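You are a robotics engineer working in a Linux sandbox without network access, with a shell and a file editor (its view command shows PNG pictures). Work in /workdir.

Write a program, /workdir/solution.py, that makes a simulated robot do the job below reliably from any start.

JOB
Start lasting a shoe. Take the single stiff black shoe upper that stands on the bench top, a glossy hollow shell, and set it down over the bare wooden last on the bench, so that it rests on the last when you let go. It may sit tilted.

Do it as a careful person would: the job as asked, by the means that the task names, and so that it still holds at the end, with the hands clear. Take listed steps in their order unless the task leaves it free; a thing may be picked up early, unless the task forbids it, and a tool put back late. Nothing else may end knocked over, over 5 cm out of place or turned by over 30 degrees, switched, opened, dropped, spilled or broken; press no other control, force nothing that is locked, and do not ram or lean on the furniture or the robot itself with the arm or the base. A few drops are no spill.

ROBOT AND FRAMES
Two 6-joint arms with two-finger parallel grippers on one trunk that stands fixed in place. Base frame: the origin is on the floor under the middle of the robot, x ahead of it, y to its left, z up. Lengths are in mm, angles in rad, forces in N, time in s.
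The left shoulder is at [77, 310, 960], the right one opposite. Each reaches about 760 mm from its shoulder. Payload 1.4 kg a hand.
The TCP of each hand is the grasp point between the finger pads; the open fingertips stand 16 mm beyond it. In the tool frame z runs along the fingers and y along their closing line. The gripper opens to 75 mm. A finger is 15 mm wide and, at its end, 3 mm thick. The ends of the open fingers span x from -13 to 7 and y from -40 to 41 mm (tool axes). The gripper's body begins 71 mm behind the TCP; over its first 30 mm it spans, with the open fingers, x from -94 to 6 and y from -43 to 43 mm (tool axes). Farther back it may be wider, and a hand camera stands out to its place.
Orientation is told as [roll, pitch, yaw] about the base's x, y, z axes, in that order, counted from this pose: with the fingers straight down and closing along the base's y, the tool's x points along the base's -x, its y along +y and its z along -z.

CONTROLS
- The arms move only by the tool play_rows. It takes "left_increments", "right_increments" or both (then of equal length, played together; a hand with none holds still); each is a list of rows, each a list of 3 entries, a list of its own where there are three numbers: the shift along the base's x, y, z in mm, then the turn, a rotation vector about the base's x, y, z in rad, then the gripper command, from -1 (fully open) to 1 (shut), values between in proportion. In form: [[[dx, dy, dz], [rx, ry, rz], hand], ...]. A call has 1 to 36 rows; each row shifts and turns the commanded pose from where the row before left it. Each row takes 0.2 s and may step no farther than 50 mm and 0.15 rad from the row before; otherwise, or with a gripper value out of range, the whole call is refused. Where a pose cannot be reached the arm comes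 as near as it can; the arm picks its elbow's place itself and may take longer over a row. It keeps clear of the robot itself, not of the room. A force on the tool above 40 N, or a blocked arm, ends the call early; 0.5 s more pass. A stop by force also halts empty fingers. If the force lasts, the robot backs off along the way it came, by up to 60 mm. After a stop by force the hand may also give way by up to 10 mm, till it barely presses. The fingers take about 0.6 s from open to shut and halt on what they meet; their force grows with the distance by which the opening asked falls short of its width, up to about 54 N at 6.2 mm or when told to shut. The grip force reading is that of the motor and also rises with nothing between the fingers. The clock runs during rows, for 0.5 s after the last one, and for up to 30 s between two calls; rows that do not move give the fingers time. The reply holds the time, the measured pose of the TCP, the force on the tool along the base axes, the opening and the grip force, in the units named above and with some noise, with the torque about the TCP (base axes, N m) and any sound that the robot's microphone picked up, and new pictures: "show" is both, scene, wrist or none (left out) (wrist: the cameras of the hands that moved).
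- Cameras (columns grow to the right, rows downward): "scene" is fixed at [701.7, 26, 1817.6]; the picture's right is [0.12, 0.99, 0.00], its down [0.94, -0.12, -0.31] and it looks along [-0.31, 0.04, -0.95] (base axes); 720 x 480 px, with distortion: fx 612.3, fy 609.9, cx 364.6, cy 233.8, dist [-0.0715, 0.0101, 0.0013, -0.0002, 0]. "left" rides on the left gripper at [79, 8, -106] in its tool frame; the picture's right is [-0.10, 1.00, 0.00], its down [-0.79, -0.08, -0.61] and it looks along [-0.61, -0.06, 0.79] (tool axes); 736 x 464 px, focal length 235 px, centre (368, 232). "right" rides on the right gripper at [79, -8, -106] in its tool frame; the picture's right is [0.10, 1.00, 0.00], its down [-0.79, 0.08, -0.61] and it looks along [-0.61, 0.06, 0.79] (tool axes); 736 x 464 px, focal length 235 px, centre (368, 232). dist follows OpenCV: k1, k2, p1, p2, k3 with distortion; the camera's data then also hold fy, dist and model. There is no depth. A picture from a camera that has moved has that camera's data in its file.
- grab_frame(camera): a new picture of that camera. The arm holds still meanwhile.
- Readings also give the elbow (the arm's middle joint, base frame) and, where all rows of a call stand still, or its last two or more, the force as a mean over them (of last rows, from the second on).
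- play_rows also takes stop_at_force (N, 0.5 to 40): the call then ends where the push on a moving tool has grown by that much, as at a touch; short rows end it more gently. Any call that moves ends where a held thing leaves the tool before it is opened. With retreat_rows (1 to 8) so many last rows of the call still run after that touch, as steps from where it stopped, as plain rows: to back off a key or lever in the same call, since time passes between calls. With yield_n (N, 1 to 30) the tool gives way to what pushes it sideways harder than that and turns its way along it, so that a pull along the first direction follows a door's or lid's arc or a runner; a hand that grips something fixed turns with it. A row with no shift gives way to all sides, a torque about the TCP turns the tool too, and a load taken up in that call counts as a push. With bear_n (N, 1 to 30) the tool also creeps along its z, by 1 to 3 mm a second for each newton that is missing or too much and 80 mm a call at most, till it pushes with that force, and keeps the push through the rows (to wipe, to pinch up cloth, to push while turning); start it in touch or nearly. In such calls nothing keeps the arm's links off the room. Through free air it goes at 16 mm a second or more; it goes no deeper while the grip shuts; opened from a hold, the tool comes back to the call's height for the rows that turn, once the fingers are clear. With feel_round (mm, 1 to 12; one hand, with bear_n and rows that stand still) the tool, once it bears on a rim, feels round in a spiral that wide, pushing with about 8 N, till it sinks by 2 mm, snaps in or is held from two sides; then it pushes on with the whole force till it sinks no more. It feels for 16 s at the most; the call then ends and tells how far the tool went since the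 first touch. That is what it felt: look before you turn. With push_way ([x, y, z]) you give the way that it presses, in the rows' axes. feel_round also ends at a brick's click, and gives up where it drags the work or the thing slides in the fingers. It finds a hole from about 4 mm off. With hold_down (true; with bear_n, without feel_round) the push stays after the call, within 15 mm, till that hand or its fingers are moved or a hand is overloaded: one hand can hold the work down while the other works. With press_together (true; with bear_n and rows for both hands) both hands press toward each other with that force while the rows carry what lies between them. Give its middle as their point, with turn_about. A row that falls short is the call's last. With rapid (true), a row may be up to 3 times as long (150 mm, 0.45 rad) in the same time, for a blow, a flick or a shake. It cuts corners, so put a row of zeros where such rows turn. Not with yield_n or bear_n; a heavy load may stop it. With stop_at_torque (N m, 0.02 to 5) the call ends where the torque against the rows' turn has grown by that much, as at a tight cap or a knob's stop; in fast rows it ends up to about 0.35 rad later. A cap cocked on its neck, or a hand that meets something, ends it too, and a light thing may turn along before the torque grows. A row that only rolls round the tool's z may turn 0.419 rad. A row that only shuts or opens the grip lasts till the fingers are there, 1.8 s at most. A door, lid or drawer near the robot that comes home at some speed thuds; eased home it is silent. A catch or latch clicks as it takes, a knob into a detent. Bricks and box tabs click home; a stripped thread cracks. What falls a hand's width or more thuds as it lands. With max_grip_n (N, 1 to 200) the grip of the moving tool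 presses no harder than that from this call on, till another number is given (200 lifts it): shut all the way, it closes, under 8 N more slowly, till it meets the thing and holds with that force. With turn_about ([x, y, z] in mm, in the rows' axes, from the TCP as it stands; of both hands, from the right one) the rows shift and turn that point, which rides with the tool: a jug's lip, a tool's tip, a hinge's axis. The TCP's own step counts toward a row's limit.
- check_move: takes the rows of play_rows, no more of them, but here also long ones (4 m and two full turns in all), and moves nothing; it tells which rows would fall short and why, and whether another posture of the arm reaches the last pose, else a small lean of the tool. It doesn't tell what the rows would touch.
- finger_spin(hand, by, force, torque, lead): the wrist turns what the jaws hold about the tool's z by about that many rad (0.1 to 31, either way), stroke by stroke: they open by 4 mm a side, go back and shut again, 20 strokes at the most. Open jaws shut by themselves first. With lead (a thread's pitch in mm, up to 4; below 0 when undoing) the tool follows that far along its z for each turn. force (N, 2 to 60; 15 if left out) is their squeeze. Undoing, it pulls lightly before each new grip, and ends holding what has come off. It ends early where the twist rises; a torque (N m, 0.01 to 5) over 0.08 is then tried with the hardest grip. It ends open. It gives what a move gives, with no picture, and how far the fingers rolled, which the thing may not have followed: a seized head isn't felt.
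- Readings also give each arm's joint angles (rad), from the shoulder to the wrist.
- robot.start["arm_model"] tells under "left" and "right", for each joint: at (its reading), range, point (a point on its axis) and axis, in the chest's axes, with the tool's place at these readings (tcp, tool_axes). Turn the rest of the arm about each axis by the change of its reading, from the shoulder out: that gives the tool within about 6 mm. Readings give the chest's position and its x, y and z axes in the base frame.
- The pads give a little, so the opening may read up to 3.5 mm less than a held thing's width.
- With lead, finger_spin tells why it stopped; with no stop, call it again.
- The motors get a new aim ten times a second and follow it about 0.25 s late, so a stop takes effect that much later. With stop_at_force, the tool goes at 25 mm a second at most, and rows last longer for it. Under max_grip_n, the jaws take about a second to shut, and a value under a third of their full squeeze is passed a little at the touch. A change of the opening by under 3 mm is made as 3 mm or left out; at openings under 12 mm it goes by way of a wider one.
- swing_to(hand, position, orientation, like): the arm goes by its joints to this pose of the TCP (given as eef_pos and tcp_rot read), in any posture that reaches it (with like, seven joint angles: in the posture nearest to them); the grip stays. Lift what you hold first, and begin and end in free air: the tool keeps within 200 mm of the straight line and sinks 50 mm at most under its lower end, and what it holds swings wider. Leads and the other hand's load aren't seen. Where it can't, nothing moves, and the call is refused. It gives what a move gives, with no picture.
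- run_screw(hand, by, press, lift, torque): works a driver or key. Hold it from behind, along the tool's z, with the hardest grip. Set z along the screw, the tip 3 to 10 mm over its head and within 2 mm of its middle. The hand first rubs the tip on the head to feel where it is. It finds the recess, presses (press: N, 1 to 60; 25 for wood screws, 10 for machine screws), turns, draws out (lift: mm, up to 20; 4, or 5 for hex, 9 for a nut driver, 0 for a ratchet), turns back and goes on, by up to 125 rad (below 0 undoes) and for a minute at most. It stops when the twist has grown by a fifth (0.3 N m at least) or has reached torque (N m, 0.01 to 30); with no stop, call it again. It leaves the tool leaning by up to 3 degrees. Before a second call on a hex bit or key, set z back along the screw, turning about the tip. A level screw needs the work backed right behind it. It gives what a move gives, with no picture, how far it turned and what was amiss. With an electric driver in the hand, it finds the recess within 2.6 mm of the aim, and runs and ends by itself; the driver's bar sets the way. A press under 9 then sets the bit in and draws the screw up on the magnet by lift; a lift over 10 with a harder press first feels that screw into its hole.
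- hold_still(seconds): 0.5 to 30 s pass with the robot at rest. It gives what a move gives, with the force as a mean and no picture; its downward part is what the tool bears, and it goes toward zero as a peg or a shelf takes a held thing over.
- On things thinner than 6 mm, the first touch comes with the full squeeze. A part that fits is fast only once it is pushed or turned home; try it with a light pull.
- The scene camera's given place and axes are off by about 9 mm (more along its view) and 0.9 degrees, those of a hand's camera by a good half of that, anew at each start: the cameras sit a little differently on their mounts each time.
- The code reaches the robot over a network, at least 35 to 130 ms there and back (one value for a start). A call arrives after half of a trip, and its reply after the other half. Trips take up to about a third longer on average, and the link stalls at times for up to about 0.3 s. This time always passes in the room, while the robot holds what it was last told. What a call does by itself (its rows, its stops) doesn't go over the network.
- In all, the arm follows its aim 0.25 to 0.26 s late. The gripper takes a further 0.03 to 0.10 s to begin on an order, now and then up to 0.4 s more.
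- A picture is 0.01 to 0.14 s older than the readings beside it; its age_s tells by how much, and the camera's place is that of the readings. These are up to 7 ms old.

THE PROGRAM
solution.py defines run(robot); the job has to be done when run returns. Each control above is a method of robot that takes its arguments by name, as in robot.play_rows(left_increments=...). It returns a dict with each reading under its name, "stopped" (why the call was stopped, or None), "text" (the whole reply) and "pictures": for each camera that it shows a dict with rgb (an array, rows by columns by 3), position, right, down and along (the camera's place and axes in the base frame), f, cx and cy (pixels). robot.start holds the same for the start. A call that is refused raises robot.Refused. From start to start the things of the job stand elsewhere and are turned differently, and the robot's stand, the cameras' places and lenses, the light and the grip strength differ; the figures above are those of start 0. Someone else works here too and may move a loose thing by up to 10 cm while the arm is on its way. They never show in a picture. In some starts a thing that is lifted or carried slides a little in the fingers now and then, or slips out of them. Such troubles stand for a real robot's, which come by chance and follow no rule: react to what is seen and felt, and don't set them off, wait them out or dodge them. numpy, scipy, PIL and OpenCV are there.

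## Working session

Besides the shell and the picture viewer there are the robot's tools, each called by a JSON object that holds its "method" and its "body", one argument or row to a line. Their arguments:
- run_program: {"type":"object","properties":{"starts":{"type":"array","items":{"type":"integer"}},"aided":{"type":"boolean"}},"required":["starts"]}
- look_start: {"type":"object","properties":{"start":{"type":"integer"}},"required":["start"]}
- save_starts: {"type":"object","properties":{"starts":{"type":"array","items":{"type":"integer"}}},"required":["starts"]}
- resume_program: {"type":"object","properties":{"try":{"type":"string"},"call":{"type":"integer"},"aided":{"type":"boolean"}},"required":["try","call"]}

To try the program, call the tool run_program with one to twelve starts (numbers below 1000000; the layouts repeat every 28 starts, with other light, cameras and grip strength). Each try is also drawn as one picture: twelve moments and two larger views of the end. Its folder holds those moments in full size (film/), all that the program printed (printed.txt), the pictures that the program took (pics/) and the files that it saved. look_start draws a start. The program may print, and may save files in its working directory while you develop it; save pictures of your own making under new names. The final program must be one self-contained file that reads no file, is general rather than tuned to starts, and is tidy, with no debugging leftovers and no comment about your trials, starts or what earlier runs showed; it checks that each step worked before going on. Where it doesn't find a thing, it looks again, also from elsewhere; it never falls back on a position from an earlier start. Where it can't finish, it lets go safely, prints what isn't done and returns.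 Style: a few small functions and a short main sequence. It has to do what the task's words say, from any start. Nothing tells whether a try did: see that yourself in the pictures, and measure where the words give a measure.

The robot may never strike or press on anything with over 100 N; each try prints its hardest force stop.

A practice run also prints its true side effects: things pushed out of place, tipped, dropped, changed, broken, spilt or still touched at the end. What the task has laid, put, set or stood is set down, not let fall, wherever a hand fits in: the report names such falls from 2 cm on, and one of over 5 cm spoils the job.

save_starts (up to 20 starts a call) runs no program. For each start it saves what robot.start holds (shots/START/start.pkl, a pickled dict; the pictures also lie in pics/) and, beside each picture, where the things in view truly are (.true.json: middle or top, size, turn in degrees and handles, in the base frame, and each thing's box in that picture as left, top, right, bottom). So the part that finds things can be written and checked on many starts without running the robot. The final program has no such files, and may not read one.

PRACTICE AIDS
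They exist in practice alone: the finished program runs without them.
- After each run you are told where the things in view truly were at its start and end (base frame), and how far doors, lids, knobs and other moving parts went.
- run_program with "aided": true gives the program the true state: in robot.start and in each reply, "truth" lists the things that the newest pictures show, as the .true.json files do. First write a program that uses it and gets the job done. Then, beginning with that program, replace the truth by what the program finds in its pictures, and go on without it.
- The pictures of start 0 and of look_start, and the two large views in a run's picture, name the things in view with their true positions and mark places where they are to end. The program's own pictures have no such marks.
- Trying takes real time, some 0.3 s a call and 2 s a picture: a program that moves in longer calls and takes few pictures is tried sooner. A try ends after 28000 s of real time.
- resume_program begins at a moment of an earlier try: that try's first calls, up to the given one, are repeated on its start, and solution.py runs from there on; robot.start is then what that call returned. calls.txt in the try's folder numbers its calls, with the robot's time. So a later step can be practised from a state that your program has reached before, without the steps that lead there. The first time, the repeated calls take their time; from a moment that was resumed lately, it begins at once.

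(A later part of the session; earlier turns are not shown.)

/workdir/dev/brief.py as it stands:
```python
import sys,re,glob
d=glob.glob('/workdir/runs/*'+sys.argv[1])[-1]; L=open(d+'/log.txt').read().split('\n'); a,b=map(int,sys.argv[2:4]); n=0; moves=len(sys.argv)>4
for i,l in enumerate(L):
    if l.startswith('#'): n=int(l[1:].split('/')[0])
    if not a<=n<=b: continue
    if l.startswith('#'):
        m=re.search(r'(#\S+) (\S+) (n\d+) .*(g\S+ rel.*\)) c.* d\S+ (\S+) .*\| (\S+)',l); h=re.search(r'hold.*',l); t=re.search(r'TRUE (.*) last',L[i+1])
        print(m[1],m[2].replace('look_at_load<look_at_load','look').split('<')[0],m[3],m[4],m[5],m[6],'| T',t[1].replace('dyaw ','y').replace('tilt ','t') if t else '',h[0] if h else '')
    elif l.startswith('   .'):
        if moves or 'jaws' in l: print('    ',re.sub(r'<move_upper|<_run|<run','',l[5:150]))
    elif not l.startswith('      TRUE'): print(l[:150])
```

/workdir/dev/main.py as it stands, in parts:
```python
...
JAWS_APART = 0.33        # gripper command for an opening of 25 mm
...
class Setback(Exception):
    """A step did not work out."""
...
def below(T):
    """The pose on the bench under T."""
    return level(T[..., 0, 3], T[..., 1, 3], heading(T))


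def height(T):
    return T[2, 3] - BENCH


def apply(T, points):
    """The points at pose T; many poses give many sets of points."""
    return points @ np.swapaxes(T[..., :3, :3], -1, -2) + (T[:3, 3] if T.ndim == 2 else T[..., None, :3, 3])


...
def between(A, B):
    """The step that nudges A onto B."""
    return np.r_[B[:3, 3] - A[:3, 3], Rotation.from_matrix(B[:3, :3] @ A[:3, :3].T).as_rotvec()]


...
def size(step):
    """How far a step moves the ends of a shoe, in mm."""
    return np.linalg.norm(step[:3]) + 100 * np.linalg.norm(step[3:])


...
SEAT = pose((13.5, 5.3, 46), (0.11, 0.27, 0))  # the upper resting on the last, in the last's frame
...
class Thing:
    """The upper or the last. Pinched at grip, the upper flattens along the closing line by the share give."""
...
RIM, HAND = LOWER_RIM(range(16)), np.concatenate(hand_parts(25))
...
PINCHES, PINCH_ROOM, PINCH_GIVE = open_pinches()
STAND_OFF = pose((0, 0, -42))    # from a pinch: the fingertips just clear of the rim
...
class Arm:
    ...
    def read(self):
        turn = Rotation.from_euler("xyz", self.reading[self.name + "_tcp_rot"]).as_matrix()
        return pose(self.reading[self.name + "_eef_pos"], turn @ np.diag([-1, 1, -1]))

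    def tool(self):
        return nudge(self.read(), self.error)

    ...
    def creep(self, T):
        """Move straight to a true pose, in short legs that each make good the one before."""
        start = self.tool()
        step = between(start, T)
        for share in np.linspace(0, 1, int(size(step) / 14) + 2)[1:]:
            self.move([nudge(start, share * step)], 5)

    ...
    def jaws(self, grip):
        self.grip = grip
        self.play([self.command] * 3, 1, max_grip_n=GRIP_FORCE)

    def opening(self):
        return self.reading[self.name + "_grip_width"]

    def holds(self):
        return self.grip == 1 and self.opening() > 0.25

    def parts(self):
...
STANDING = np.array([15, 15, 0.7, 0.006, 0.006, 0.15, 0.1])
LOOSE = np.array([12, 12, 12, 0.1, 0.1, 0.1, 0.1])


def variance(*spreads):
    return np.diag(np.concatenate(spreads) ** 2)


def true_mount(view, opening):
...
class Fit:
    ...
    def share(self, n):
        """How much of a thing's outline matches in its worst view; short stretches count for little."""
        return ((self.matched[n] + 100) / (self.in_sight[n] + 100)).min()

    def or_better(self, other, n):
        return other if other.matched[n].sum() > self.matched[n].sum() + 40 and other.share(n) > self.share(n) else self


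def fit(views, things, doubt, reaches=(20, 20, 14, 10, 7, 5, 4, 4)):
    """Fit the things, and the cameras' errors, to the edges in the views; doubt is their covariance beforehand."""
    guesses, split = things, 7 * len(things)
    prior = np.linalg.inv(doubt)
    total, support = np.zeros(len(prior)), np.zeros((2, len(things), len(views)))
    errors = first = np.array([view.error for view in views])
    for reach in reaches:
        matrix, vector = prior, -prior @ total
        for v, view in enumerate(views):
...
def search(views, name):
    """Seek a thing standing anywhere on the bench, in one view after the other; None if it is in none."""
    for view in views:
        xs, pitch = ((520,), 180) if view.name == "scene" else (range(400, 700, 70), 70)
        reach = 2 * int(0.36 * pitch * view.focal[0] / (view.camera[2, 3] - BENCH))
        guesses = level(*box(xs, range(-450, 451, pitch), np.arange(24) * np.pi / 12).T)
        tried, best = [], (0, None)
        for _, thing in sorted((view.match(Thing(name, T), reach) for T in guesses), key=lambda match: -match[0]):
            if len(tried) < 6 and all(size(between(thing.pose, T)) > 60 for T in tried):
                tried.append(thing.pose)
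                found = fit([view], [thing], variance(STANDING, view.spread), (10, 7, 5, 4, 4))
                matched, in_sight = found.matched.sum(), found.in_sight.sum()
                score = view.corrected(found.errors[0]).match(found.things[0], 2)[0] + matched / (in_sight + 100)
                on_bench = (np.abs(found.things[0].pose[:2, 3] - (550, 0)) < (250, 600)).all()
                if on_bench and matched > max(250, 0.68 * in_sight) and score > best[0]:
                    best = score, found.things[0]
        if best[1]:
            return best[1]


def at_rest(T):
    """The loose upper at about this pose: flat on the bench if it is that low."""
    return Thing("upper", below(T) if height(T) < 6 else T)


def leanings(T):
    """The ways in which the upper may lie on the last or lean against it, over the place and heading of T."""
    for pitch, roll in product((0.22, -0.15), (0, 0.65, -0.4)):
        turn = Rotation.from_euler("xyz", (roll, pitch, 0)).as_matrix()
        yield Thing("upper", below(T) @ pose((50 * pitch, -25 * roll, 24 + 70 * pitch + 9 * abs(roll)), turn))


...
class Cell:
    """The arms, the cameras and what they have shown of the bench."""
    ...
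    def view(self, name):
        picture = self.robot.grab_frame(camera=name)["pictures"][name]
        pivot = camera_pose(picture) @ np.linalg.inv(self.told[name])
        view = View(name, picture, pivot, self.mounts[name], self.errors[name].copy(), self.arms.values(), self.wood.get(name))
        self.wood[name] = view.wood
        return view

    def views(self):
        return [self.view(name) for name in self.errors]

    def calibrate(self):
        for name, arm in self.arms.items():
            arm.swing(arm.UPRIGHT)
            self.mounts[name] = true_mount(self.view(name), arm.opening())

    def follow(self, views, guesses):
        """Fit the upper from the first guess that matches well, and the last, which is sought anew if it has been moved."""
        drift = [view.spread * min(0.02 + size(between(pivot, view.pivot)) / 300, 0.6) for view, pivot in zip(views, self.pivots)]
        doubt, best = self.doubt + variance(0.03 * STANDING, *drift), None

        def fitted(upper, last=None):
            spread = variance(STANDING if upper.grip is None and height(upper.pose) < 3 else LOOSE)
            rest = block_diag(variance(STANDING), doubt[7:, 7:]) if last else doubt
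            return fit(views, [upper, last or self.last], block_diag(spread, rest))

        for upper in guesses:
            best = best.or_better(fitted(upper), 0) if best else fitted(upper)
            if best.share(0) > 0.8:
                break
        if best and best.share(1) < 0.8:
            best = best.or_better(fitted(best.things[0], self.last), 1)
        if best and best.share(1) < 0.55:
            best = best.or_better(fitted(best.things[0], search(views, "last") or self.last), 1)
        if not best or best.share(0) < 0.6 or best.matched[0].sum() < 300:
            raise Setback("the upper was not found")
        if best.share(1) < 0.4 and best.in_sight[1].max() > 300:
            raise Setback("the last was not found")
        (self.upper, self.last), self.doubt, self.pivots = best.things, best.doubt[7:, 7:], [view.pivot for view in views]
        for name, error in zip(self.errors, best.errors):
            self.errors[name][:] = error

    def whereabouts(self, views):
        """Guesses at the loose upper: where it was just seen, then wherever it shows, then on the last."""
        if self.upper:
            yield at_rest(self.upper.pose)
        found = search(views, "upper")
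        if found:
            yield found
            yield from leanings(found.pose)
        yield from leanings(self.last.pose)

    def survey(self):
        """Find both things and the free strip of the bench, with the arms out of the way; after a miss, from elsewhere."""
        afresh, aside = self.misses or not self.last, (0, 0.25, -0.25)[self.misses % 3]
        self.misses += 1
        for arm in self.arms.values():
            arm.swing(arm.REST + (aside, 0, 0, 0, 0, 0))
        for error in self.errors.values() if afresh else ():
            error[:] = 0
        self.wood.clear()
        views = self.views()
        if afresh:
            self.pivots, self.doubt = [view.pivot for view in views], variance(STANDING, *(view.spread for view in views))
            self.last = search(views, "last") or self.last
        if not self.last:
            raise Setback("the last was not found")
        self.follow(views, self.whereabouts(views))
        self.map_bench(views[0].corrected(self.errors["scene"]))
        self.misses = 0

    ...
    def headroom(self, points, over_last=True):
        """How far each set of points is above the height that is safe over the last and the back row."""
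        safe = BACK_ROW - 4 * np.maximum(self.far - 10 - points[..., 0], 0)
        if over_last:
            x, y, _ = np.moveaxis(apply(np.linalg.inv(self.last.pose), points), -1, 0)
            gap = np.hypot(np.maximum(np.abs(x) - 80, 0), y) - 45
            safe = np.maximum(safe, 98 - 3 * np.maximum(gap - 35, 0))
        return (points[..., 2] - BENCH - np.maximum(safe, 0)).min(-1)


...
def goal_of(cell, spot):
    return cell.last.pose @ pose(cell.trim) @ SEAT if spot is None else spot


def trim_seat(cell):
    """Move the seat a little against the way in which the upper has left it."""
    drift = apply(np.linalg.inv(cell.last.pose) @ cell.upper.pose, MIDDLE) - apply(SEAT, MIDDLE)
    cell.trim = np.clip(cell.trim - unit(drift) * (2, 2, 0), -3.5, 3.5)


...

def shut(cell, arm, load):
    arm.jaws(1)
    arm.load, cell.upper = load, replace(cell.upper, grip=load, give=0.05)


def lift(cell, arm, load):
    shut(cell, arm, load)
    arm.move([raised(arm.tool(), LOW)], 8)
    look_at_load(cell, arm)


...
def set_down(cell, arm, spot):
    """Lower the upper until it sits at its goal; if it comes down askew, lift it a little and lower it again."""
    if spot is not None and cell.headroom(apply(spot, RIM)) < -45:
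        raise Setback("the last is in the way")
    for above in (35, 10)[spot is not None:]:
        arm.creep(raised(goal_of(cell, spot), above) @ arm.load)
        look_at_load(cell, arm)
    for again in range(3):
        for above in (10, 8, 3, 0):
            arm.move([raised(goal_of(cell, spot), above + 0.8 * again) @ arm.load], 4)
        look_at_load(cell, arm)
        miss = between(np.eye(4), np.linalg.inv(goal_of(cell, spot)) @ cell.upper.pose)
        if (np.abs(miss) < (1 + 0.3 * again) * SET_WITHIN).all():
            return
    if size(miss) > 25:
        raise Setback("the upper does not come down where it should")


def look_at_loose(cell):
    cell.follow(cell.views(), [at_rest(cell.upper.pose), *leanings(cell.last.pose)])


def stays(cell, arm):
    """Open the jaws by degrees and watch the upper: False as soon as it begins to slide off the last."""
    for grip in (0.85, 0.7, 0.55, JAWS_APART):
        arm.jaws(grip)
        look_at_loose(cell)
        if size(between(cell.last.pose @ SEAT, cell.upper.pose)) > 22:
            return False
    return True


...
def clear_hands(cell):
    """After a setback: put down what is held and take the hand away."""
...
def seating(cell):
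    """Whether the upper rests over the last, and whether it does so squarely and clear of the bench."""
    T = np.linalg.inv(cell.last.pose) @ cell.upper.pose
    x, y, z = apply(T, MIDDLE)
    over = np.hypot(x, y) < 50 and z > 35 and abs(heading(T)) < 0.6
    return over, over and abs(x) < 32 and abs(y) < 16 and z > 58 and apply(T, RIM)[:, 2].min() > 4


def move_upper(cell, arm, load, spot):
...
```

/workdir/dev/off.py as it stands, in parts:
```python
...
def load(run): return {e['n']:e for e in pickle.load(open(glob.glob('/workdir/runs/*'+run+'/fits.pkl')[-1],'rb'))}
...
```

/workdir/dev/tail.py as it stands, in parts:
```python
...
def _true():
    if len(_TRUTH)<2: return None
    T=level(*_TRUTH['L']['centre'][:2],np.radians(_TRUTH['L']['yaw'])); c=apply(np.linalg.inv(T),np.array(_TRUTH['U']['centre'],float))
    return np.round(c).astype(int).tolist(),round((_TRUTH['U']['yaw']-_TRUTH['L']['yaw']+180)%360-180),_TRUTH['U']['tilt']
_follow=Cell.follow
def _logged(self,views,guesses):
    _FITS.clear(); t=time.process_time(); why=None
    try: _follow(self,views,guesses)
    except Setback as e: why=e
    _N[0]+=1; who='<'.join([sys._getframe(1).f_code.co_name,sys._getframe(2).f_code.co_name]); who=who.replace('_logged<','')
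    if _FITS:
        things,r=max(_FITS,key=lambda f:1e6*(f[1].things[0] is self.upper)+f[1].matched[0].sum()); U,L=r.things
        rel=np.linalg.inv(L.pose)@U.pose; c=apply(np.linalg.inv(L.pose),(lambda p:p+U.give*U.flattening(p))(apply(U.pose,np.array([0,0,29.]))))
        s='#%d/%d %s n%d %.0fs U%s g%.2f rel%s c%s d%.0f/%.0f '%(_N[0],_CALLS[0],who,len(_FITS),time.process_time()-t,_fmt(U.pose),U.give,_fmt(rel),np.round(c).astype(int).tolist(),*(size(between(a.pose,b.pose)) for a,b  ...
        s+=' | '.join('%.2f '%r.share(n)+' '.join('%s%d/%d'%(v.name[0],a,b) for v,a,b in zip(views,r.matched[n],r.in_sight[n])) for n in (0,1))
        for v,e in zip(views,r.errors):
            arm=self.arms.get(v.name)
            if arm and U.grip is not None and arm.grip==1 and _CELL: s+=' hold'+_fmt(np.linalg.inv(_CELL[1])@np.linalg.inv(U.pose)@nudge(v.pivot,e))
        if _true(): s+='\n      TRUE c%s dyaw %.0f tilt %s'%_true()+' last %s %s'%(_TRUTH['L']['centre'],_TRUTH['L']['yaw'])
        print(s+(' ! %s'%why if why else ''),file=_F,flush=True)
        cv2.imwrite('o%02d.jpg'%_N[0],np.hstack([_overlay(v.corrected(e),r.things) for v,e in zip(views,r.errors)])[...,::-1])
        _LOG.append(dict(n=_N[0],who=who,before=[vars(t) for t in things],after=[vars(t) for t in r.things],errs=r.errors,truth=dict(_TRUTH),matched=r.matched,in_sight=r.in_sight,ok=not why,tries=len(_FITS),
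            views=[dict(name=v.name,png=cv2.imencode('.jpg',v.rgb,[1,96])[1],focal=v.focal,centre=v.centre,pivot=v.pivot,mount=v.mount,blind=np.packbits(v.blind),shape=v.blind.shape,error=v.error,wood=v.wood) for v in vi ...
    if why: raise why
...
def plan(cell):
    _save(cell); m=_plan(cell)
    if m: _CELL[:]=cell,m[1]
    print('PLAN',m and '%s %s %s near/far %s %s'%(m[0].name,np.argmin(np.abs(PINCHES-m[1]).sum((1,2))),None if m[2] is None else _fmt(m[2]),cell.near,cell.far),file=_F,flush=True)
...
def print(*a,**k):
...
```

View /workdir/dev/a.png

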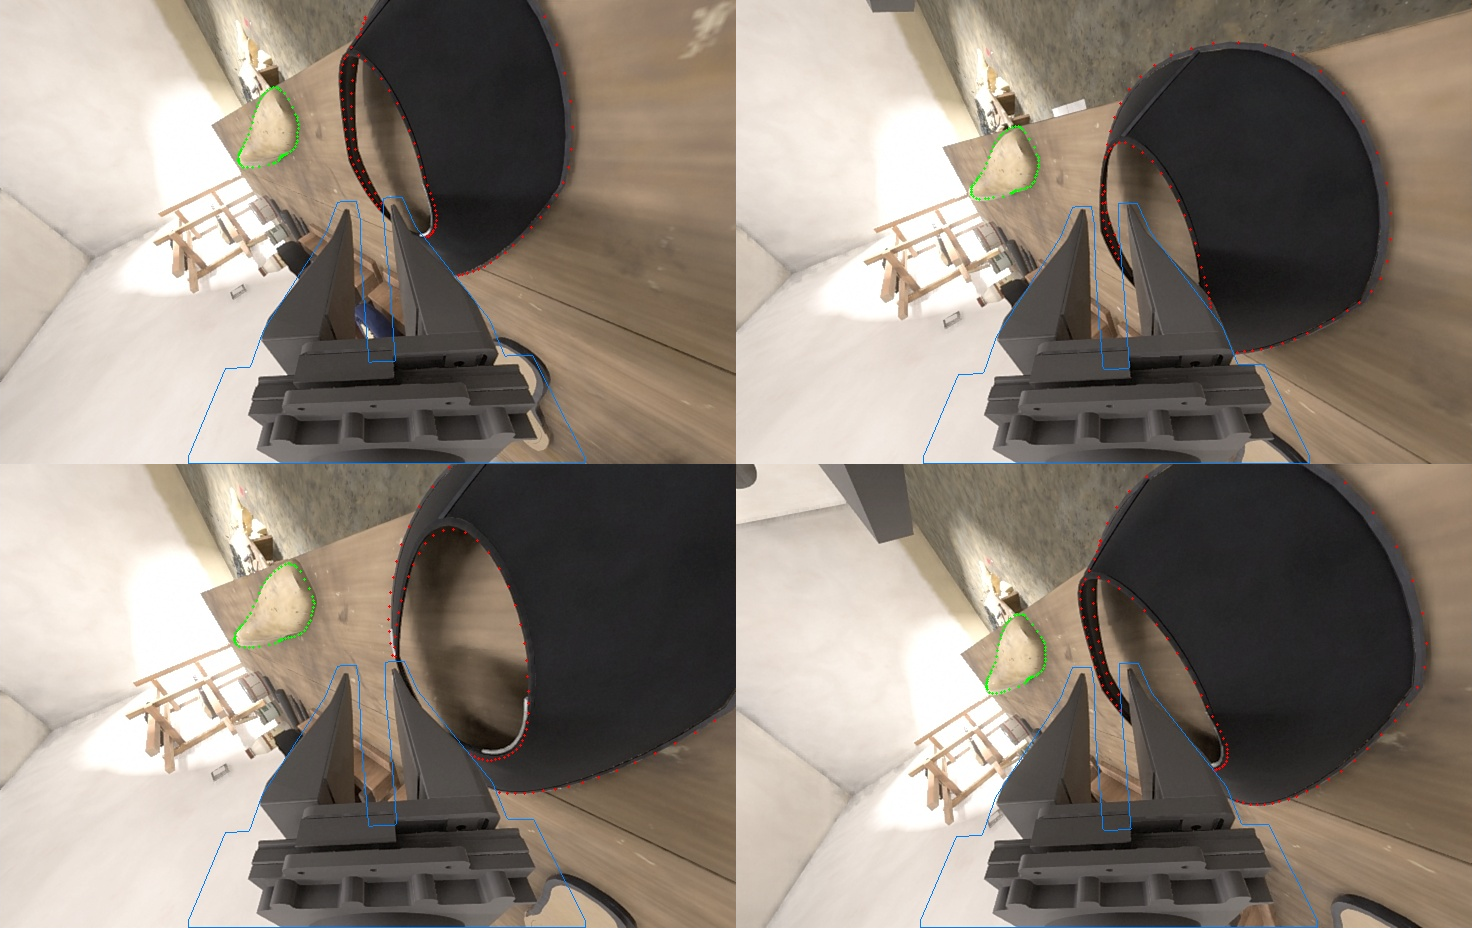

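```bash
cd /workdir/dev && cat > t1.py <<'E'
import pickle,glob,numpy as np
from collections import Counter
C=Counter()
for p in glob.glob('/workdir/runs/02[4-8]*/moves.pkl'):
    for k,o in pickle.load(open(p,'rb'))[1]:
        h='left' if 'left_increments' in k else 'right'
        if k[h+'_increments'][-1][2]==1 and k.get('max_grip_n',15)==15:
            w,f=o[h+'_grip_width'],o[h+'_grasp_force']
            C[(min(round(w,1),2.5) if w<1 else min(round(w*2)/2,3), int(np.digitize(f,[1,3,6,9,15,30])))]+=1
ws=sorted({k[0] for k in C}); print('w   <1 <3 <6 <9 <15 <30 more')
for w in ws: print(w,[C[(w,i)] for i in range(7)])
E
python3 t1.py; python3 -c "
from main import *
print(PINCH_ROOM.round(1))"
```

```text
w   <1 <3 <6 <9 <15 <30 more
0.0 [4, 2, 0, 1, 5, 20, 30]
0.1 [1, 0, 0, 0, 0, 0, 0]
0.2 [1, 0, 0, 0, 0, 0, 0]
0.3 [5, 0, 0, 0, 0, 0, 0]
0.4 [0, 0, 0, 0, 0, 1, 0]
0.7 [0, 0, 0, 0, 0, 2, 1]
0.8 [0, 0, 0, 0, 0, 19, 3]
0.9 [0, 0, 0, 0, 0, 0, 1]
1.0 [0, 0, 0, 0, 0, 36, 32]
1.5 [0, 0, 0, 10, 170, 1653, 61]
2.0 [0, 0, 0, 5, 750, 587, 28]
2.5 [0, 0, 0, 0, 22, 2, 0]
3.0 [0, 1, 0, 0, 2, 1, 0]
[ 8.9 11.5 11.9 10.5 11.1  8.2  9.6 11.7 11.2  8.5 12.  11.8 11.3  9.3
 10.5 11.2  7.6  8.4 10.3  8.8  8.8  9.7  9.7 10.7  9.5 10.  10.7 11.3
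 11.4  9.9 10.6 11.   8.   8.9 11.7 11.4 10.7 10.7 11.5 11.5 10.9 11.3
 11.3  9.6  8.5 11.7 11.4 10.4  9.8 10.6  9.9  8.5  8.2  8.2  8.6  8.2
 10.  10.8  8.4 10.  10.8  7.5  9.7 10.5 11.1  9.5 10.3  8.   8.5  7.7]
```

```bash
cd /workdir/dev && python3 - <<'E'
s=open('main.py').read()
def rep(a,b,n=1):
    global s
    assert s.count(a)==n,(a,s.count(a))
    s=s.replace(a,b)
rep('''        return self.grip == 1 and self.opening() > 0.25
''','''        return self.grip == 1 and self.opening() > 0.25 and self.reading[self.name + "_grasp_force"] > 4
''')
rep('''        return other if other.matched[n].sum() > self.matched[n].sum() + 40 and other.share(n) > self.share(n) else self
''','''        gain = other.matched[n].sum() - self.matched[n].sum()
        return other if other.share(n) > self.share(n) and gain > (40 if other.share(n) > 0.8 else 150) else self
''')
rep('''def fit(views, things, doubt, reaches=(20, 20, 14, 10, 7, 5, 4, 4)):''','''def fit(views, things, doubt, reaches):''')
rep('''LOOSE = np.array([12, 12, 12, 0.1, 0.1, 0.1, 0.1])
''','''LOOSE = np.array([12, 12, 12, 0.1, 0.1, 0.1, 0.1])

# How far edges are sought in each pass of a fit, in pixels.
NEAR = 10, 7, 5, 4, 4
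FARTHER = 20, 20, 14, *NEAR
FAR = 30, 30, 30, 20, 20, 14, 14, 10, 10, 7, *NEAR
''')
rep('''variance(STANDING, view.spread), (10, 7, 5, 4, 4))''','''variance(STANDING, view.spread), NEAR)''')
rep('''    def follow(self, views, guesses):''','''    def follow(self, views, guesses, reaches=FARTHER):''')
rep('''block_diag(spread, rest))''','''block_diag(spread, rest), reaches)''')
rep('''self.follow(views, self.whereabouts(views))''','''self.follow(views, self.whereabouts(views), FAR if afresh else FARTHER)''')
rep('''def at_rest(T):
    """The loose upper at about this pose: flat on the bench if it is that low."""
    return Thing("upper", below(T) if height(T) < 6 else T)


''','')
rep('''    def whereabouts(self, views):
''','''    def by_the_last(self, T):
        return self.headroom(apply(below(T), RIM)) < -90

    def at_rest(self, T):
        """The loose upper at about this pose: flat on the bench unless the last can bear it."""
        return Thing("upper", T if height(T) > 6 and self.by_the_last(T) else below(T))

    def whereabouts(self, views):
''')
open('main.py','w').write(s)
E
grep -n "at_rest\|self.far\|\.far" main.py
```

```text
635:    def at_rest(self, T):
642:            yield at_rest(self.upper.pose)
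677:        self.near, self.far = taken[taken < middle].max(initial=xs[0]), taken[taken > middle].min(initial=xs[-1])
681:        safe = BACK_ROW - 4 * np.maximum(self.far - 10 - points[..., 0], 0)
798:        cell.follow(cell.views(), [at_rest(cell.upper.pose)])
840:    cell.follow(cell.views(), [at_rest(cell.upper.pose), *leanings(cell.last.pose)])
902:    cell.upper = at_rest(goal_of(cell, None) if cell.headroom(apply(under, RIM / 2)) < -90 else under)
```

```bash
cd /workdir/dev && python3 - <<'E'
s=open('main.py').read()
def rep(a,b,n=1):
    global s
    assert s.count(a)==n,(a,s.count(a))
    s=s.replace(a,b)
rep('''    def by_the_last(self, T):
        return self.headroom(apply(below(T), RIM)) < -90

''','''    def gap(self, points):
        """How far these points are from the last, seen from above."""
        x, y, _ = np.moveaxis(apply(np.linalg.inv(self.last.pose), points), -1, 0)
        return np.hypot(np.maximum(np.abs(x) - 80, 0), y) - 45

''')
rep('''T if height(T) > 6 and self.by_the_last(T) else below(T))''','''T if height(T) > 6 and self.gap(apply(T, RIM)).min() < 10 else below(T))''')
rep('''            yield at_rest(self.upper.pose)
''','''            yield self.at_rest(self.upper.pose)
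''')
rep('''            yield found
            yield from leanings(found.pose)
''','''            yield found
            yield from (self.at_rest(thing.pose) for thing in leanings(found.pose))
''')
rep('''            x, y, _ = np.moveaxis(apply(np.linalg.inv(self.last.pose), points), -1, 0)
            gap = np.hypot(np.maximum(np.abs(x) - 80, 0), y) - 45
            safe = np.maximum(safe, 98 - 3 * np.maximum(gap - 35, 0))
''','''            safe = np.maximum(safe, 98 - 3 * np.maximum(self.gap(points) - 35, 0))
''')
rep('''def look_at_loose(cell):
    cell.follow(cell.views(), [at_rest(cell.upper.pose), *leanings(cell.last.pose)])


''','')
rep('''def shut(cell, arm, load):''','''def look_at_loose(cell):
    cell.follow(cell.views(), [cell.at_rest(cell.upper.pose), *leanings(cell.last.pose)])


def shut(cell, arm, load):''')
rep('''        cell.follow(cell.views(), [at_rest(cell.upper.pose)])
    arm.creep(cell.upper.pose @ load @ STAND_OFF)
    arm.creep(cell.upper.pose @ load)
    lift(cell, arm, load)
''','''        look_at_loose(cell)
    arm.creep(cell.upper.pose @ load @ STAND_OFF)
    for _ in range(2):
        arm.creep(cell.upper.pose @ load)
        look_at_loose(cell)
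        if np.linalg.norm(between(arm.tool(), cell.upper.pose @ load)[:3]) < 7:
            return lift(cell, arm, load)
    raise Setback("the fingers do not get round the wall")
''')
rep('''    cell.upper = at_rest(goal_of(cell, None) if cell.headroom(apply(under, RIM / 2)) < -90 else under)
''','''    cell.upper = Thing("upper", goal_of(cell, None) if cell.gap(apply(under, RIM / 2)).min() < 35 else under)
''')
rep('''    if spot is not None and cell.headroom(apply(spot, RIM)) < -45:
''','''    if spot is not None and cell.gap(apply(spot, RIM)).min() < 25:
''')
rep('''    for grip in (0.85, 0.7, 0.55, JAWS_APART):
        arm.jaws(grip)
        look_at_loose(cell)
        if size(between(cell.last.pose @ SEAT, cell.upper.pose)) > 22:
''','''    seat = cell.last.pose @ SEAT
    for grip in (0.85, 0.7, 0.55, JAWS_APART):
        arm.jaws(grip)
        look_at_loose(cell)
        if size(between(seat, cell.upper.pose)) > 22:
''')
open('main.py','w').write(s)
s=open('tail.py').read()
rep('def _logged(self,views,guesses):','def _logged(self,views,guesses,*a):')
rep('_follow(self,views,guesses)','_follow(self,views,guesses,*a)')
rep("who='<'.join([sys._getframe(1).f_code.co_name,sys._getframe(2).f_code.co_name]); who=who.replace('_logged<','')","who=[n for n in (sys._getframe(k).f_code.co_name for k in (1,2,3)) if not n.startswith('look_at')][0]")
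open('tail.py','w').write(s)
E
grep -n "at_rest" main.py; for r in 112 113 115 116 118 124 126 128 130; do echo $r; python3 brief.py 028_start$r 1 99 | grep -B1 -A0 -E 'jaws<stays' | grep -v -E 'jaws|^--' | awk 'NR==1||NR==2||NR>4' | cut -c1-120;  python3 brief.py 028_start$r 1 99 | tail -2 | head -1|cut -c1-120; done
```

```text
637:    def at_rest(self, T):
644:            yield self.at_rest(self.upper.pose)
648:            yield from (self.at_rest(thing.pose) for thing in leanings(found.pose))
781:    cell.follow(cell.views(), [cell.at_rest(cell.upper.pose), *leanings(cell.last.pose)])
112
#11/68 look n1 g0.01 rel(13 3 49|6 16 1) 0.94 0.95 | T c[23, 1, 73] y1 t18 hold(-3 -2 -0|-3 1 -6)
#12/72 look_at_loose n2 g0.00 rel(14 2 46|13 16 1) 0.98 0.72 | T c[24, -3, 69] y2 t22 
>> The upper rests on the last.
113
#30/177 look n1 g0.01 rel(13 7 48|7 16 1) 0.98 0.94 | T c[21, 5, 70] y1 t17 hold(-6 1 -3|-1 16 2)
#31/181 look_at_loose n1 g0.00 rel(13 7 48|6 16 1) 0.97 0.89 | T c[21, 5, 70] y1 t17 
>> The upper rests on the last.
115
#19/116 look n1 g0.00 rel(15 5 46|6 15 1) 0.94 0.94 | T c[27, 5, 71] y2 t18 hold(-1 3 -1|-0 1 2)
#20/120 look_at_loose n1 g0.00 rel(15 5 44|5 16 1) 0.91 0.83 | T c[27, 7, 68] y1 t17 
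>> The upper rests on the last.
116
#11/69 look n2 g0.05 rel(12 6 46|7 15 1) 1.00 0.78 | T c[21, 4, 69] y1 t17 hold(-3 -3 -4|-1 -3 0)
#12/73 look_at_loose n1 g0.00 rel(13 5 46|8 16 1) 0.99 0.81 | T c[22, 3, 69] y1 t19 
>> The upper rests on the last.
118
#19/115 look n2 g0.02 rel(14 6 47|7 16 1) 0.98 0.69 | T c[25, 2, 72] y1 t17 hold(-3 -3 -2|0 -3 -1)
#20/119 look_at_loose n2 g0.00 rel(14 8 45|9 17 1) 1.00 0.73 | T c[25, 3, 69] y1 t20 
>> The upper rests on the last.
124
#20/123 look n2 g0.05 rel(15 4 45|7 15 2) 0.98 0.74 | T c[24, 2, 72] y2 t18 hold(-1 -2 -2|-1 -1 -6)
#21/127 look_at_loose n2 g0.00 rel(15 3 43|10 16 1) 0.99 0.68 | T c[25, 0, 69] y3 t20 
>> The upper rests on the last.
126
#31/181 look n2 g0.08 rel(14 7 45|7 15 1) 0.96 0.61 | T c[23, 2, 70] y0 t19 hold(-1 -1 5|-0 -1 -6)
#32/185 look_at_loose n2 g0.00 rel(16 5 46|10 14 0) 0.94 0.60 | T c[24, 1, 69] y0 t20 
>> The upper rests on the last.
128
#20/120 look n2 g0.01 rel(14 4 48|6 15 1) 0.93 0.68 | T c[23, 4, 71] y2 t17 hold(-2 -1 -2|-2 6 -7)
#21/124 look_at_loose n2 g0.00 rel(14 4 46|10 16 1) 0.89 0.56 | T c[24, 2, 69] y2 t20 
>> The upper rests on the last.
130
#19/116 look n2 g0.00 rel(16 6 46|6 15 1) 0.98 0.68 | T c[24, 4, 70] y2 t18 hold(-4 -4 -0|-1 -0 0)
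#20/120 look_at_loose n2 g0.00 rel(15 6 45|9 16 1) 0.98 0.65 | T c[24, 2, 69] y2 t20 
>> The upper rests on the last.
```

```bash
cd /workdir/dev && sed -i 's/cell.gap(apply(spot, RIM)).min() < 25/cell.gap(apply(spot, RIM)).min() < 45/' main.py && cat > exp_loop.py <<'E'
def _rel(cell):
    T=np.linalg.inv(cell.last.pose)@cell.upper.pose
    return np.r_[T[:3,3],Rotation.from_matrix(T[:3,:3]).as_euler('xyz',degrees=True),apply(T,RIM)[:,2].min()]
_stays=stays; _EV=[]; _PROV=[None]
def stays(cell,arm):
    a=_rel(cell); t=_true(); r=_stays(cell,arm); b=_rel(cell)
    _EV.append('  set (%.0f %.0f %.0f|%.0f %.0f) %s -> w%.0f (%.0f %.0f %.0f|%.0f %.0f) %s %s'%(*a[:5],t[0],arm.opening(),*b[:5],_true()[0],'stays' if r else 'SLIDES'))
    if _PROV[0] is not None: cell.trim=np.zeros(3); _PROV[0]=None
    return r
def _run(robot):
    rng=np.random.default_rng(int(os.getcwd().split('start')[-1])); cell=Cell(robot); cell.calibrate(); n=0; done=0
    for r in range(14):
        try:
            clear_hands(cell); cell.survey(); over,square=seating(cell)
            _EV.append('survey %s %s'%(_true(),'A' if square else 'over' if over else 'off'))
            open('ev.txt','w').write('\n'.join(_EV)+'\n')
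            if square: done+=1
            if done>=3: break
            if over: trim_seat(cell)
            move=plan(cell)
            if not move: _EV.append('no plan'); break
            if move[2] is None and (square or n==0):
                n+=1; side=np.sign(move[1][1,3]); _PROV[0]=1
                cell.trim=np.array([rng.uniform(-4,4),side*(-1 if rng.random()<.7 else 1)*rng.uniform(4,8),rng.uniform(0,2)])
                _EV.append('provoke p%d side %d %s'%(np.argmin(np.abs(PINCHES-move[1]).sum((1,2))),side,cell.trim.round(1)))
            move_upper(cell,*move)
        except (Setback,robot.Refused) as e: print('Setback',e,file=_F); _EV.append('Setback %s'%e)
    open('ev.txt','w').write('\n'.join(_EV)+'\n')
E
cat main.py tail.py exp_loop.py > ../solution.py && python3 -c "import sys; sys.path.insert(0,'..'); import solution"
```

```text
(no output)
```

{"method": "run_program", "body": {
  "starts": [140,142,144,145,147,148,150,151,153,155,157,159],
  "aided": true
}}

```text
start 140: the program ran to its end; ended at 515 s after 519 calls; force stops 0; side effects: none; picture: runs/029_start140/film.png
truly, at the start (base frame, mm): stiffened upper middle [503.0, 181.0, 829.0], turned 149.0 degrees; right-foot square-toed flat last middle [458.0, -217.0, 839.0], turned 107.0 degrees; lasting margin middle [721.0, -198.0, 900.0], its own corners [[790.0, -170.0, 887.0], [672.0, -169.0, 914.0], [672.0, -222.0, 914.0], [790.0, -238.0, 887.0]], 44% lying open
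truly, at the end (base frame, mm): stiffened upper middle [445.0, -196.0, 869.0], turned 107.0 degrees; right-foot square-toed flat last middle [458.0, -218.0, 839.0], turned 105.0 degrees
truly, parts that move: bench stove knob turns from 0 (shut) to 150 (open) degrees: 0 at the start, 0 to 0 on the way, 0 at the end; pincer handle turns from 0 (shut) to 42 (open) degrees: 10 at the start, 10 to 10 on the way, 10 at the end; heel tack slides from 0 (shut) to 10 (open) mm: 0 at the start, 0 to 0 on the way, 0 at the end

start 142: the program ran to its end; ended at 407 s after 424 calls; force stops 0; side effects: none; picture: runs/029_start142/film.png
truly, at the start (base frame, mm): stiffened upper middle [502.0, 130.0, 829.0], turned -7.0 degrees; right-foot square-toed flat last middle [455.0, -223.0, 839.0], turned 108.0 degrees; lasting margin middle [721.0, -102.0, 901.0], its own corners [[790.0, -63.0, 887.0], [672.0, -78.0, 915.0], [672.0, -131.0, 916.0], [790.0, -131.0, 887.0]], 49% lying open
truly, at the end (base frame, mm): stiffened upper middle [438.0, -207.0, 869.0], turned 107.0 degrees; right-foot square-toed flat last middle [454.0, -223.0, 839.0], turned 106.0 degrees
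truly, parts that move: bench stove knob turns from 0 (shut) to 150 (open) degrees: 0 at the start, 0 to 0 on the way, 0 at the end; pincer handle turns from 0 (shut) to 42 (open) degrees: 10 at the start, 10 to 10 on the way, 10 at the end; heel tack slides from 0 (shut) to 10 (open) mm: 0 at the start, 0 to 0 on the way, 0 at the end

start 144: the program ran to its end; ended at 252 s after 297 calls; force stops 0; side effects: none; picture: runs/029_start144/film.png
truly, at the start (base frame, mm): stiffened upper middle [491.0, 91.0, 829.0], turned 12.0 degrees; right-foot square-toed flat last middle [493.0, -157.0, 839.0], turned 35.0 degrees; lasting margin middle [721.0, -198.0, 900.0], its own corners [[790.0, -170.0, 887.0], [672.0, -169.0, 914.0], [672.0, -222.0, 914.0], [790.0, -238.0, 887.0]], 44% lying open
truly, at the end (base frame, mm): stiffened upper middle [473.0, -153.0, 839.0], turned 41.0 degrees; right-foot square-toed flat last middle [493.0, -157.0, 839.0], turned 35.0 degrees
truly, parts that move: pincer handle turns from 0 (shut) to 42 (open) degrees: 10 at the start, 10 to 10 on the way, 10 at the end

start 145: the program ran to its end; ended at 330 s after 365 calls; force stops 0; side effects: none; picture: runs/029_start145/film.png
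truly, at the start (base frame, mm): stiffened upper middle [458.0, 269.0, 829.0], turned -176.0 degrees; right-foot square-toed flat last middle [460.0, -139.0, 839.0], turned 73.0 degrees; lasting margin middle [671.0, -2.0, 901.0], its own corners [[740.0, 37.0, 887.0], [622.0, 22.0, 915.0], [622.0, -31.0, 916.0], [740.0, -31.0, 887.0]], 49% lying open; lasting margin middle [671.0, -148.0, 900.0], its own corners [[740.0, -120.0, 887.0], [622.0, -119.0, 914.0], [622.0, -172.0, 914.0], [740.0, -188.0, 887.0]], 44% lying open; bench stove knob middle [650.0, 558.0, 858.0], turned to 0.0 degrees (shut 0.0, open 150.0)
truly, at the end (base frame, mm): stiffened upper middle [476.0, -129.0, 868.0], turned 75.0 degrees; right-foot square-toed flat last middle [460.0, -139.0, 839.0], turned 73.0 degrees
truly, parts that move: bench stove knob turns from 0 (shut) to 150 (open) degrees: 0 at the start, 0 to 0 on the way, 0 at the end; pincer handle turns from 0 (shut) to 42 (open) degrees: 10 at the start, 10 to 10 on the way, 10 at the end

start 147: the program ran to its end; ended at 906 s after 733 calls; force stops 0; side effects: none; picture: runs/029_start147/film.png
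truly, at the start (base frame, mm): stiffened upper middle [557.0, 26.0, 829.0], turned 97.0 degrees; right-foot square-toed flat last middle [528.0, -277.0, 839.0], turned 138.0 degrees
truly, at the end (base frame, mm): stiffened upper middle [511.0, -260.0, 869.0], turned 139.0 degrees; right-foot square-toed flat last middle [528.0, -278.0, 839.0], turned 137.0 degrees
truly, parts that move: pincer handle turns from 0 (shut) to 42 (open) degrees: 10 at the start, 10 to 10 on the way, 10 at the end

start 148: the program ran to its end; ended at 226 s after 224 calls; force stops 0; side effects: none; picture: runs/029_start148/film.png
truly, at the start (base frame, mm): stiffened upper middle [514.0, 211.0, 829.0], turned 126.0 degrees; right-foot square-toed flat last middle [508.0, -149.0, 839.0], turned -131.0 degrees
truly, at the end (base frame, mm): stiffened upper middle [529.0, -148.0, 840.0], turned -123.0 degrees; right-foot square-toed flat last middle [508.0, -149.0, 839.0], turned -131.0 degrees
truly, parts that move: bench stove knob turns from 0 (shut) to 150 (open) degrees: 0 at the start, 0 to 0 on the way, 0 at the end; pincer handle turns from 0 (shut) to 42 (open) degrees: 10 at the start, 10 to 10 on the way, 10 at the end

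start 150: the program ran to its end; ended at 617 s after 576 calls; force stops 0; side effects: none; picture: runs/029_start150/film.png
truly, at the start (base frame, mm): stiffened upper middle [499.0, 238.0, 829.0], turned -120.0 degrees; right-foot square-toed flat last middle [471.0, -174.0, 839.0], turned 129.0 degrees
truly, at the end (base frame, mm): stiffened upper middle [453.0, -157.0, 869.0], turned 124.0 degrees; right-foot square-toed flat last middle [464.0, -172.0, 839.0], turned 123.0 degrees
truly, parts that move: bench stove knob turns from 0 (shut) to 150 (open) degrees: 0 at the start, 0 to 0 on the way, 0 at the end; pincer handle turns from 0 (shut) to 42 (open) degrees: 10 at the start, 10 to 10 on the way, 10 at the end

start 151: the program ran to its end; ended at 370 s after 410 calls; force stops 0; side effects: none; picture: runs/029_start151/film.png
truly, at the start (base frame, mm): stiffened upper middle [500.0, 160.0, 829.0], turned 12.0 degrees; right-foot square-toed flat last middle [526.0, -158.0, 839.0], turned -142.0 degrees; lasting margin middle [721.0, -148.0, 900.0], its own corners [[790.0, -120.0, 887.0], [672.0, -119.0, 914.0], [672.0, -172.0, 914.0], [790.0, -188.0, 887.0]], 44% lying open
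truly, at the end (base frame, mm): stiffened upper middle [511.0, -174.0, 870.0], turned -141.0 degrees; right-foot square-toed flat last middle [527.0, -158.0, 839.0], turned -141.0 degrees
truly, parts that move: bench stove knob turns from 0 (shut) to 150 (open) degrees: 0 at the start, 0 to 0 on the way, 0 at the end; pincer handle turns from 0 (shut) to 42 (open) degrees: 10 at the start, 10 to 10 on the way, 10 at the end

start 153: the program ran to its end; ended at 333 s after 359 calls; force stops 0; side effects: none; picture: runs/029_start153/film.png
truly, at the start (base frame, mm): stiffened upper middle [499.0, 121.0, 829.0], turned -131.0 degrees; right-foot square-toed flat last middle [501.0, -200.0, 839.0], turned -4.0 degrees
truly, at the end (base frame, mm): stiffened upper middle [496.0, -180.0, 846.0], turned 4.0 degrees; right-foot square-toed flat last middle [501.0, -201.0, 839.0], turned -4.0 degrees
truly, parts that move: bench stove knob turns from 0 (shut) to 150 (open) degrees: 0 at the start, 0 to 0 on the way, 0 at the end; pincer handle turns from 0 (shut) to 42 (open) degrees: 10 at the start, 10 to 10 on the way, 10 at the end

start 155: the program ran to its end; ended at 145 s after 136 calls; force stops 0; side effects: none; picture: runs/029_start155/film.png
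truly, at the start (base frame, mm): stiffened upper middle [452.0, 156.0, 829.0], turned 121.0 degrees; right-foot square-toed flat last middle [443.0, -204.0, 839.0], turned -97.0 degrees; lasting margin middle [671.0, -148.0, 900.0], its own corners [[740.0, -120.0, 887.0], [622.0, -119.0, 914.0], [622.0, -172.0, 914.0], [740.0, -188.0, 887.0]], 44% lying open; lasting margin middle [671.0, -2.0, 901.0], its own corners [[740.0, 37.0, 887.0], [622.0, 22.0, 915.0], [622.0, -31.0, 916.0], [740.0, -31.0, 887.0]], 49% lying open; bench stove knob middle [650.0, 558.0, 858.0], turned to 0.0 degrees (shut 0.0, open 150.0)
truly, at the end (base frame, mm): stiffened upper middle [457.0, -190.0, 840.0], turned -91.0 degrees; right-foot square-toed flat last middle [443.0, -204.0, 839.0], turned -97.0 degrees
truly, parts that move: bench stove knob turns from 0 (shut) to 150 (open) degrees: 0 at the start, 0 to 0 on the way, 0 at the end; pincer handle turns from 0 (shut) to 42 (open) degrees: 10 at the start, 10 to 10 on the way, 10 at the end; heel tack slides from 0 (shut) to 10 (open) mm: 0 at the start, 0 to 0 on the way, 0 at the end

start 157: the program ran to its end; ended at 80 s after 74 calls; force stops 0; side effects: none; picture: runs/029_start157/film.png
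truly, at the start (base frame, mm): stiffened upper middle [465.0, 171.0, 829.0], turned -16.0 degrees; right-foot square-toed flat last middle [447.0, -105.0, 839.0], turned -22.0 degrees; lasting margin middle [671.0, -2.0, 901.0], its own corners [[740.0, 37.0, 887.0], [622.0, 22.0, 915.0], [622.0, -31.0, 916.0], [740.0, -31.0, 887.0]], 49% lying open; lasting margin middle [671.0, -148.0, 900.0], its own corners [[740.0, -120.0, 887.0], [622.0, -119.0, 914.0], [622.0, -172.0, 914.0], [740.0, -188.0, 887.0]], 44% lying open; bench stove knob middle [650.0, 558.0, 858.0], turned to 0.0 degrees (shut 0.0, open 150.0)
truly, at the end (base frame, mm): stiffened upper middle [438.0, -86.0, 840.0], turned -15.0 degrees; right-foot square-toed flat last middle [447.0, -105.0, 839.0], turned -22.0 degrees
truly, parts that move: bench stove knob turns from 0 (shut) to 150 (open) degrees: 0 at the start, 0 to 0 on the way, 0 at the end; pincer handle turns from 0 (shut) to 42 (open) degrees: 10 at the start, 10 to 10 on the way, 10 at the end

start 159: the program ran to its end; ended at 360 s after 405 calls; force stops 0; side effects: none; picture: runs/029_start159/film.png
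truly, at the start (base frame, mm): stiffened upper middle [514.0, 255.0, 829.0], turned -170.0 degrees; right-foot square-toed flat last middle [470.0, -165.0, 839.0], turned -101.0 degrees
truly, at the end (base frame, mm): stiffened upper middle [468.0, -183.0, 869.0], turned -101.0 degrees; right-foot square-toed flat last middle [470.0, -165.0, 839.0], turned -101.0 degrees
truly, parts that move: bench stove knob turns from 0 (shut) to 150 (open) degrees: 0 at the start, 0 to 0 on the way, 0 at the end; pincer handle turns from 0 (shut) to 42 (open) degrees: 10 at the start, 10 to 10 on the way, 10 at the end
```

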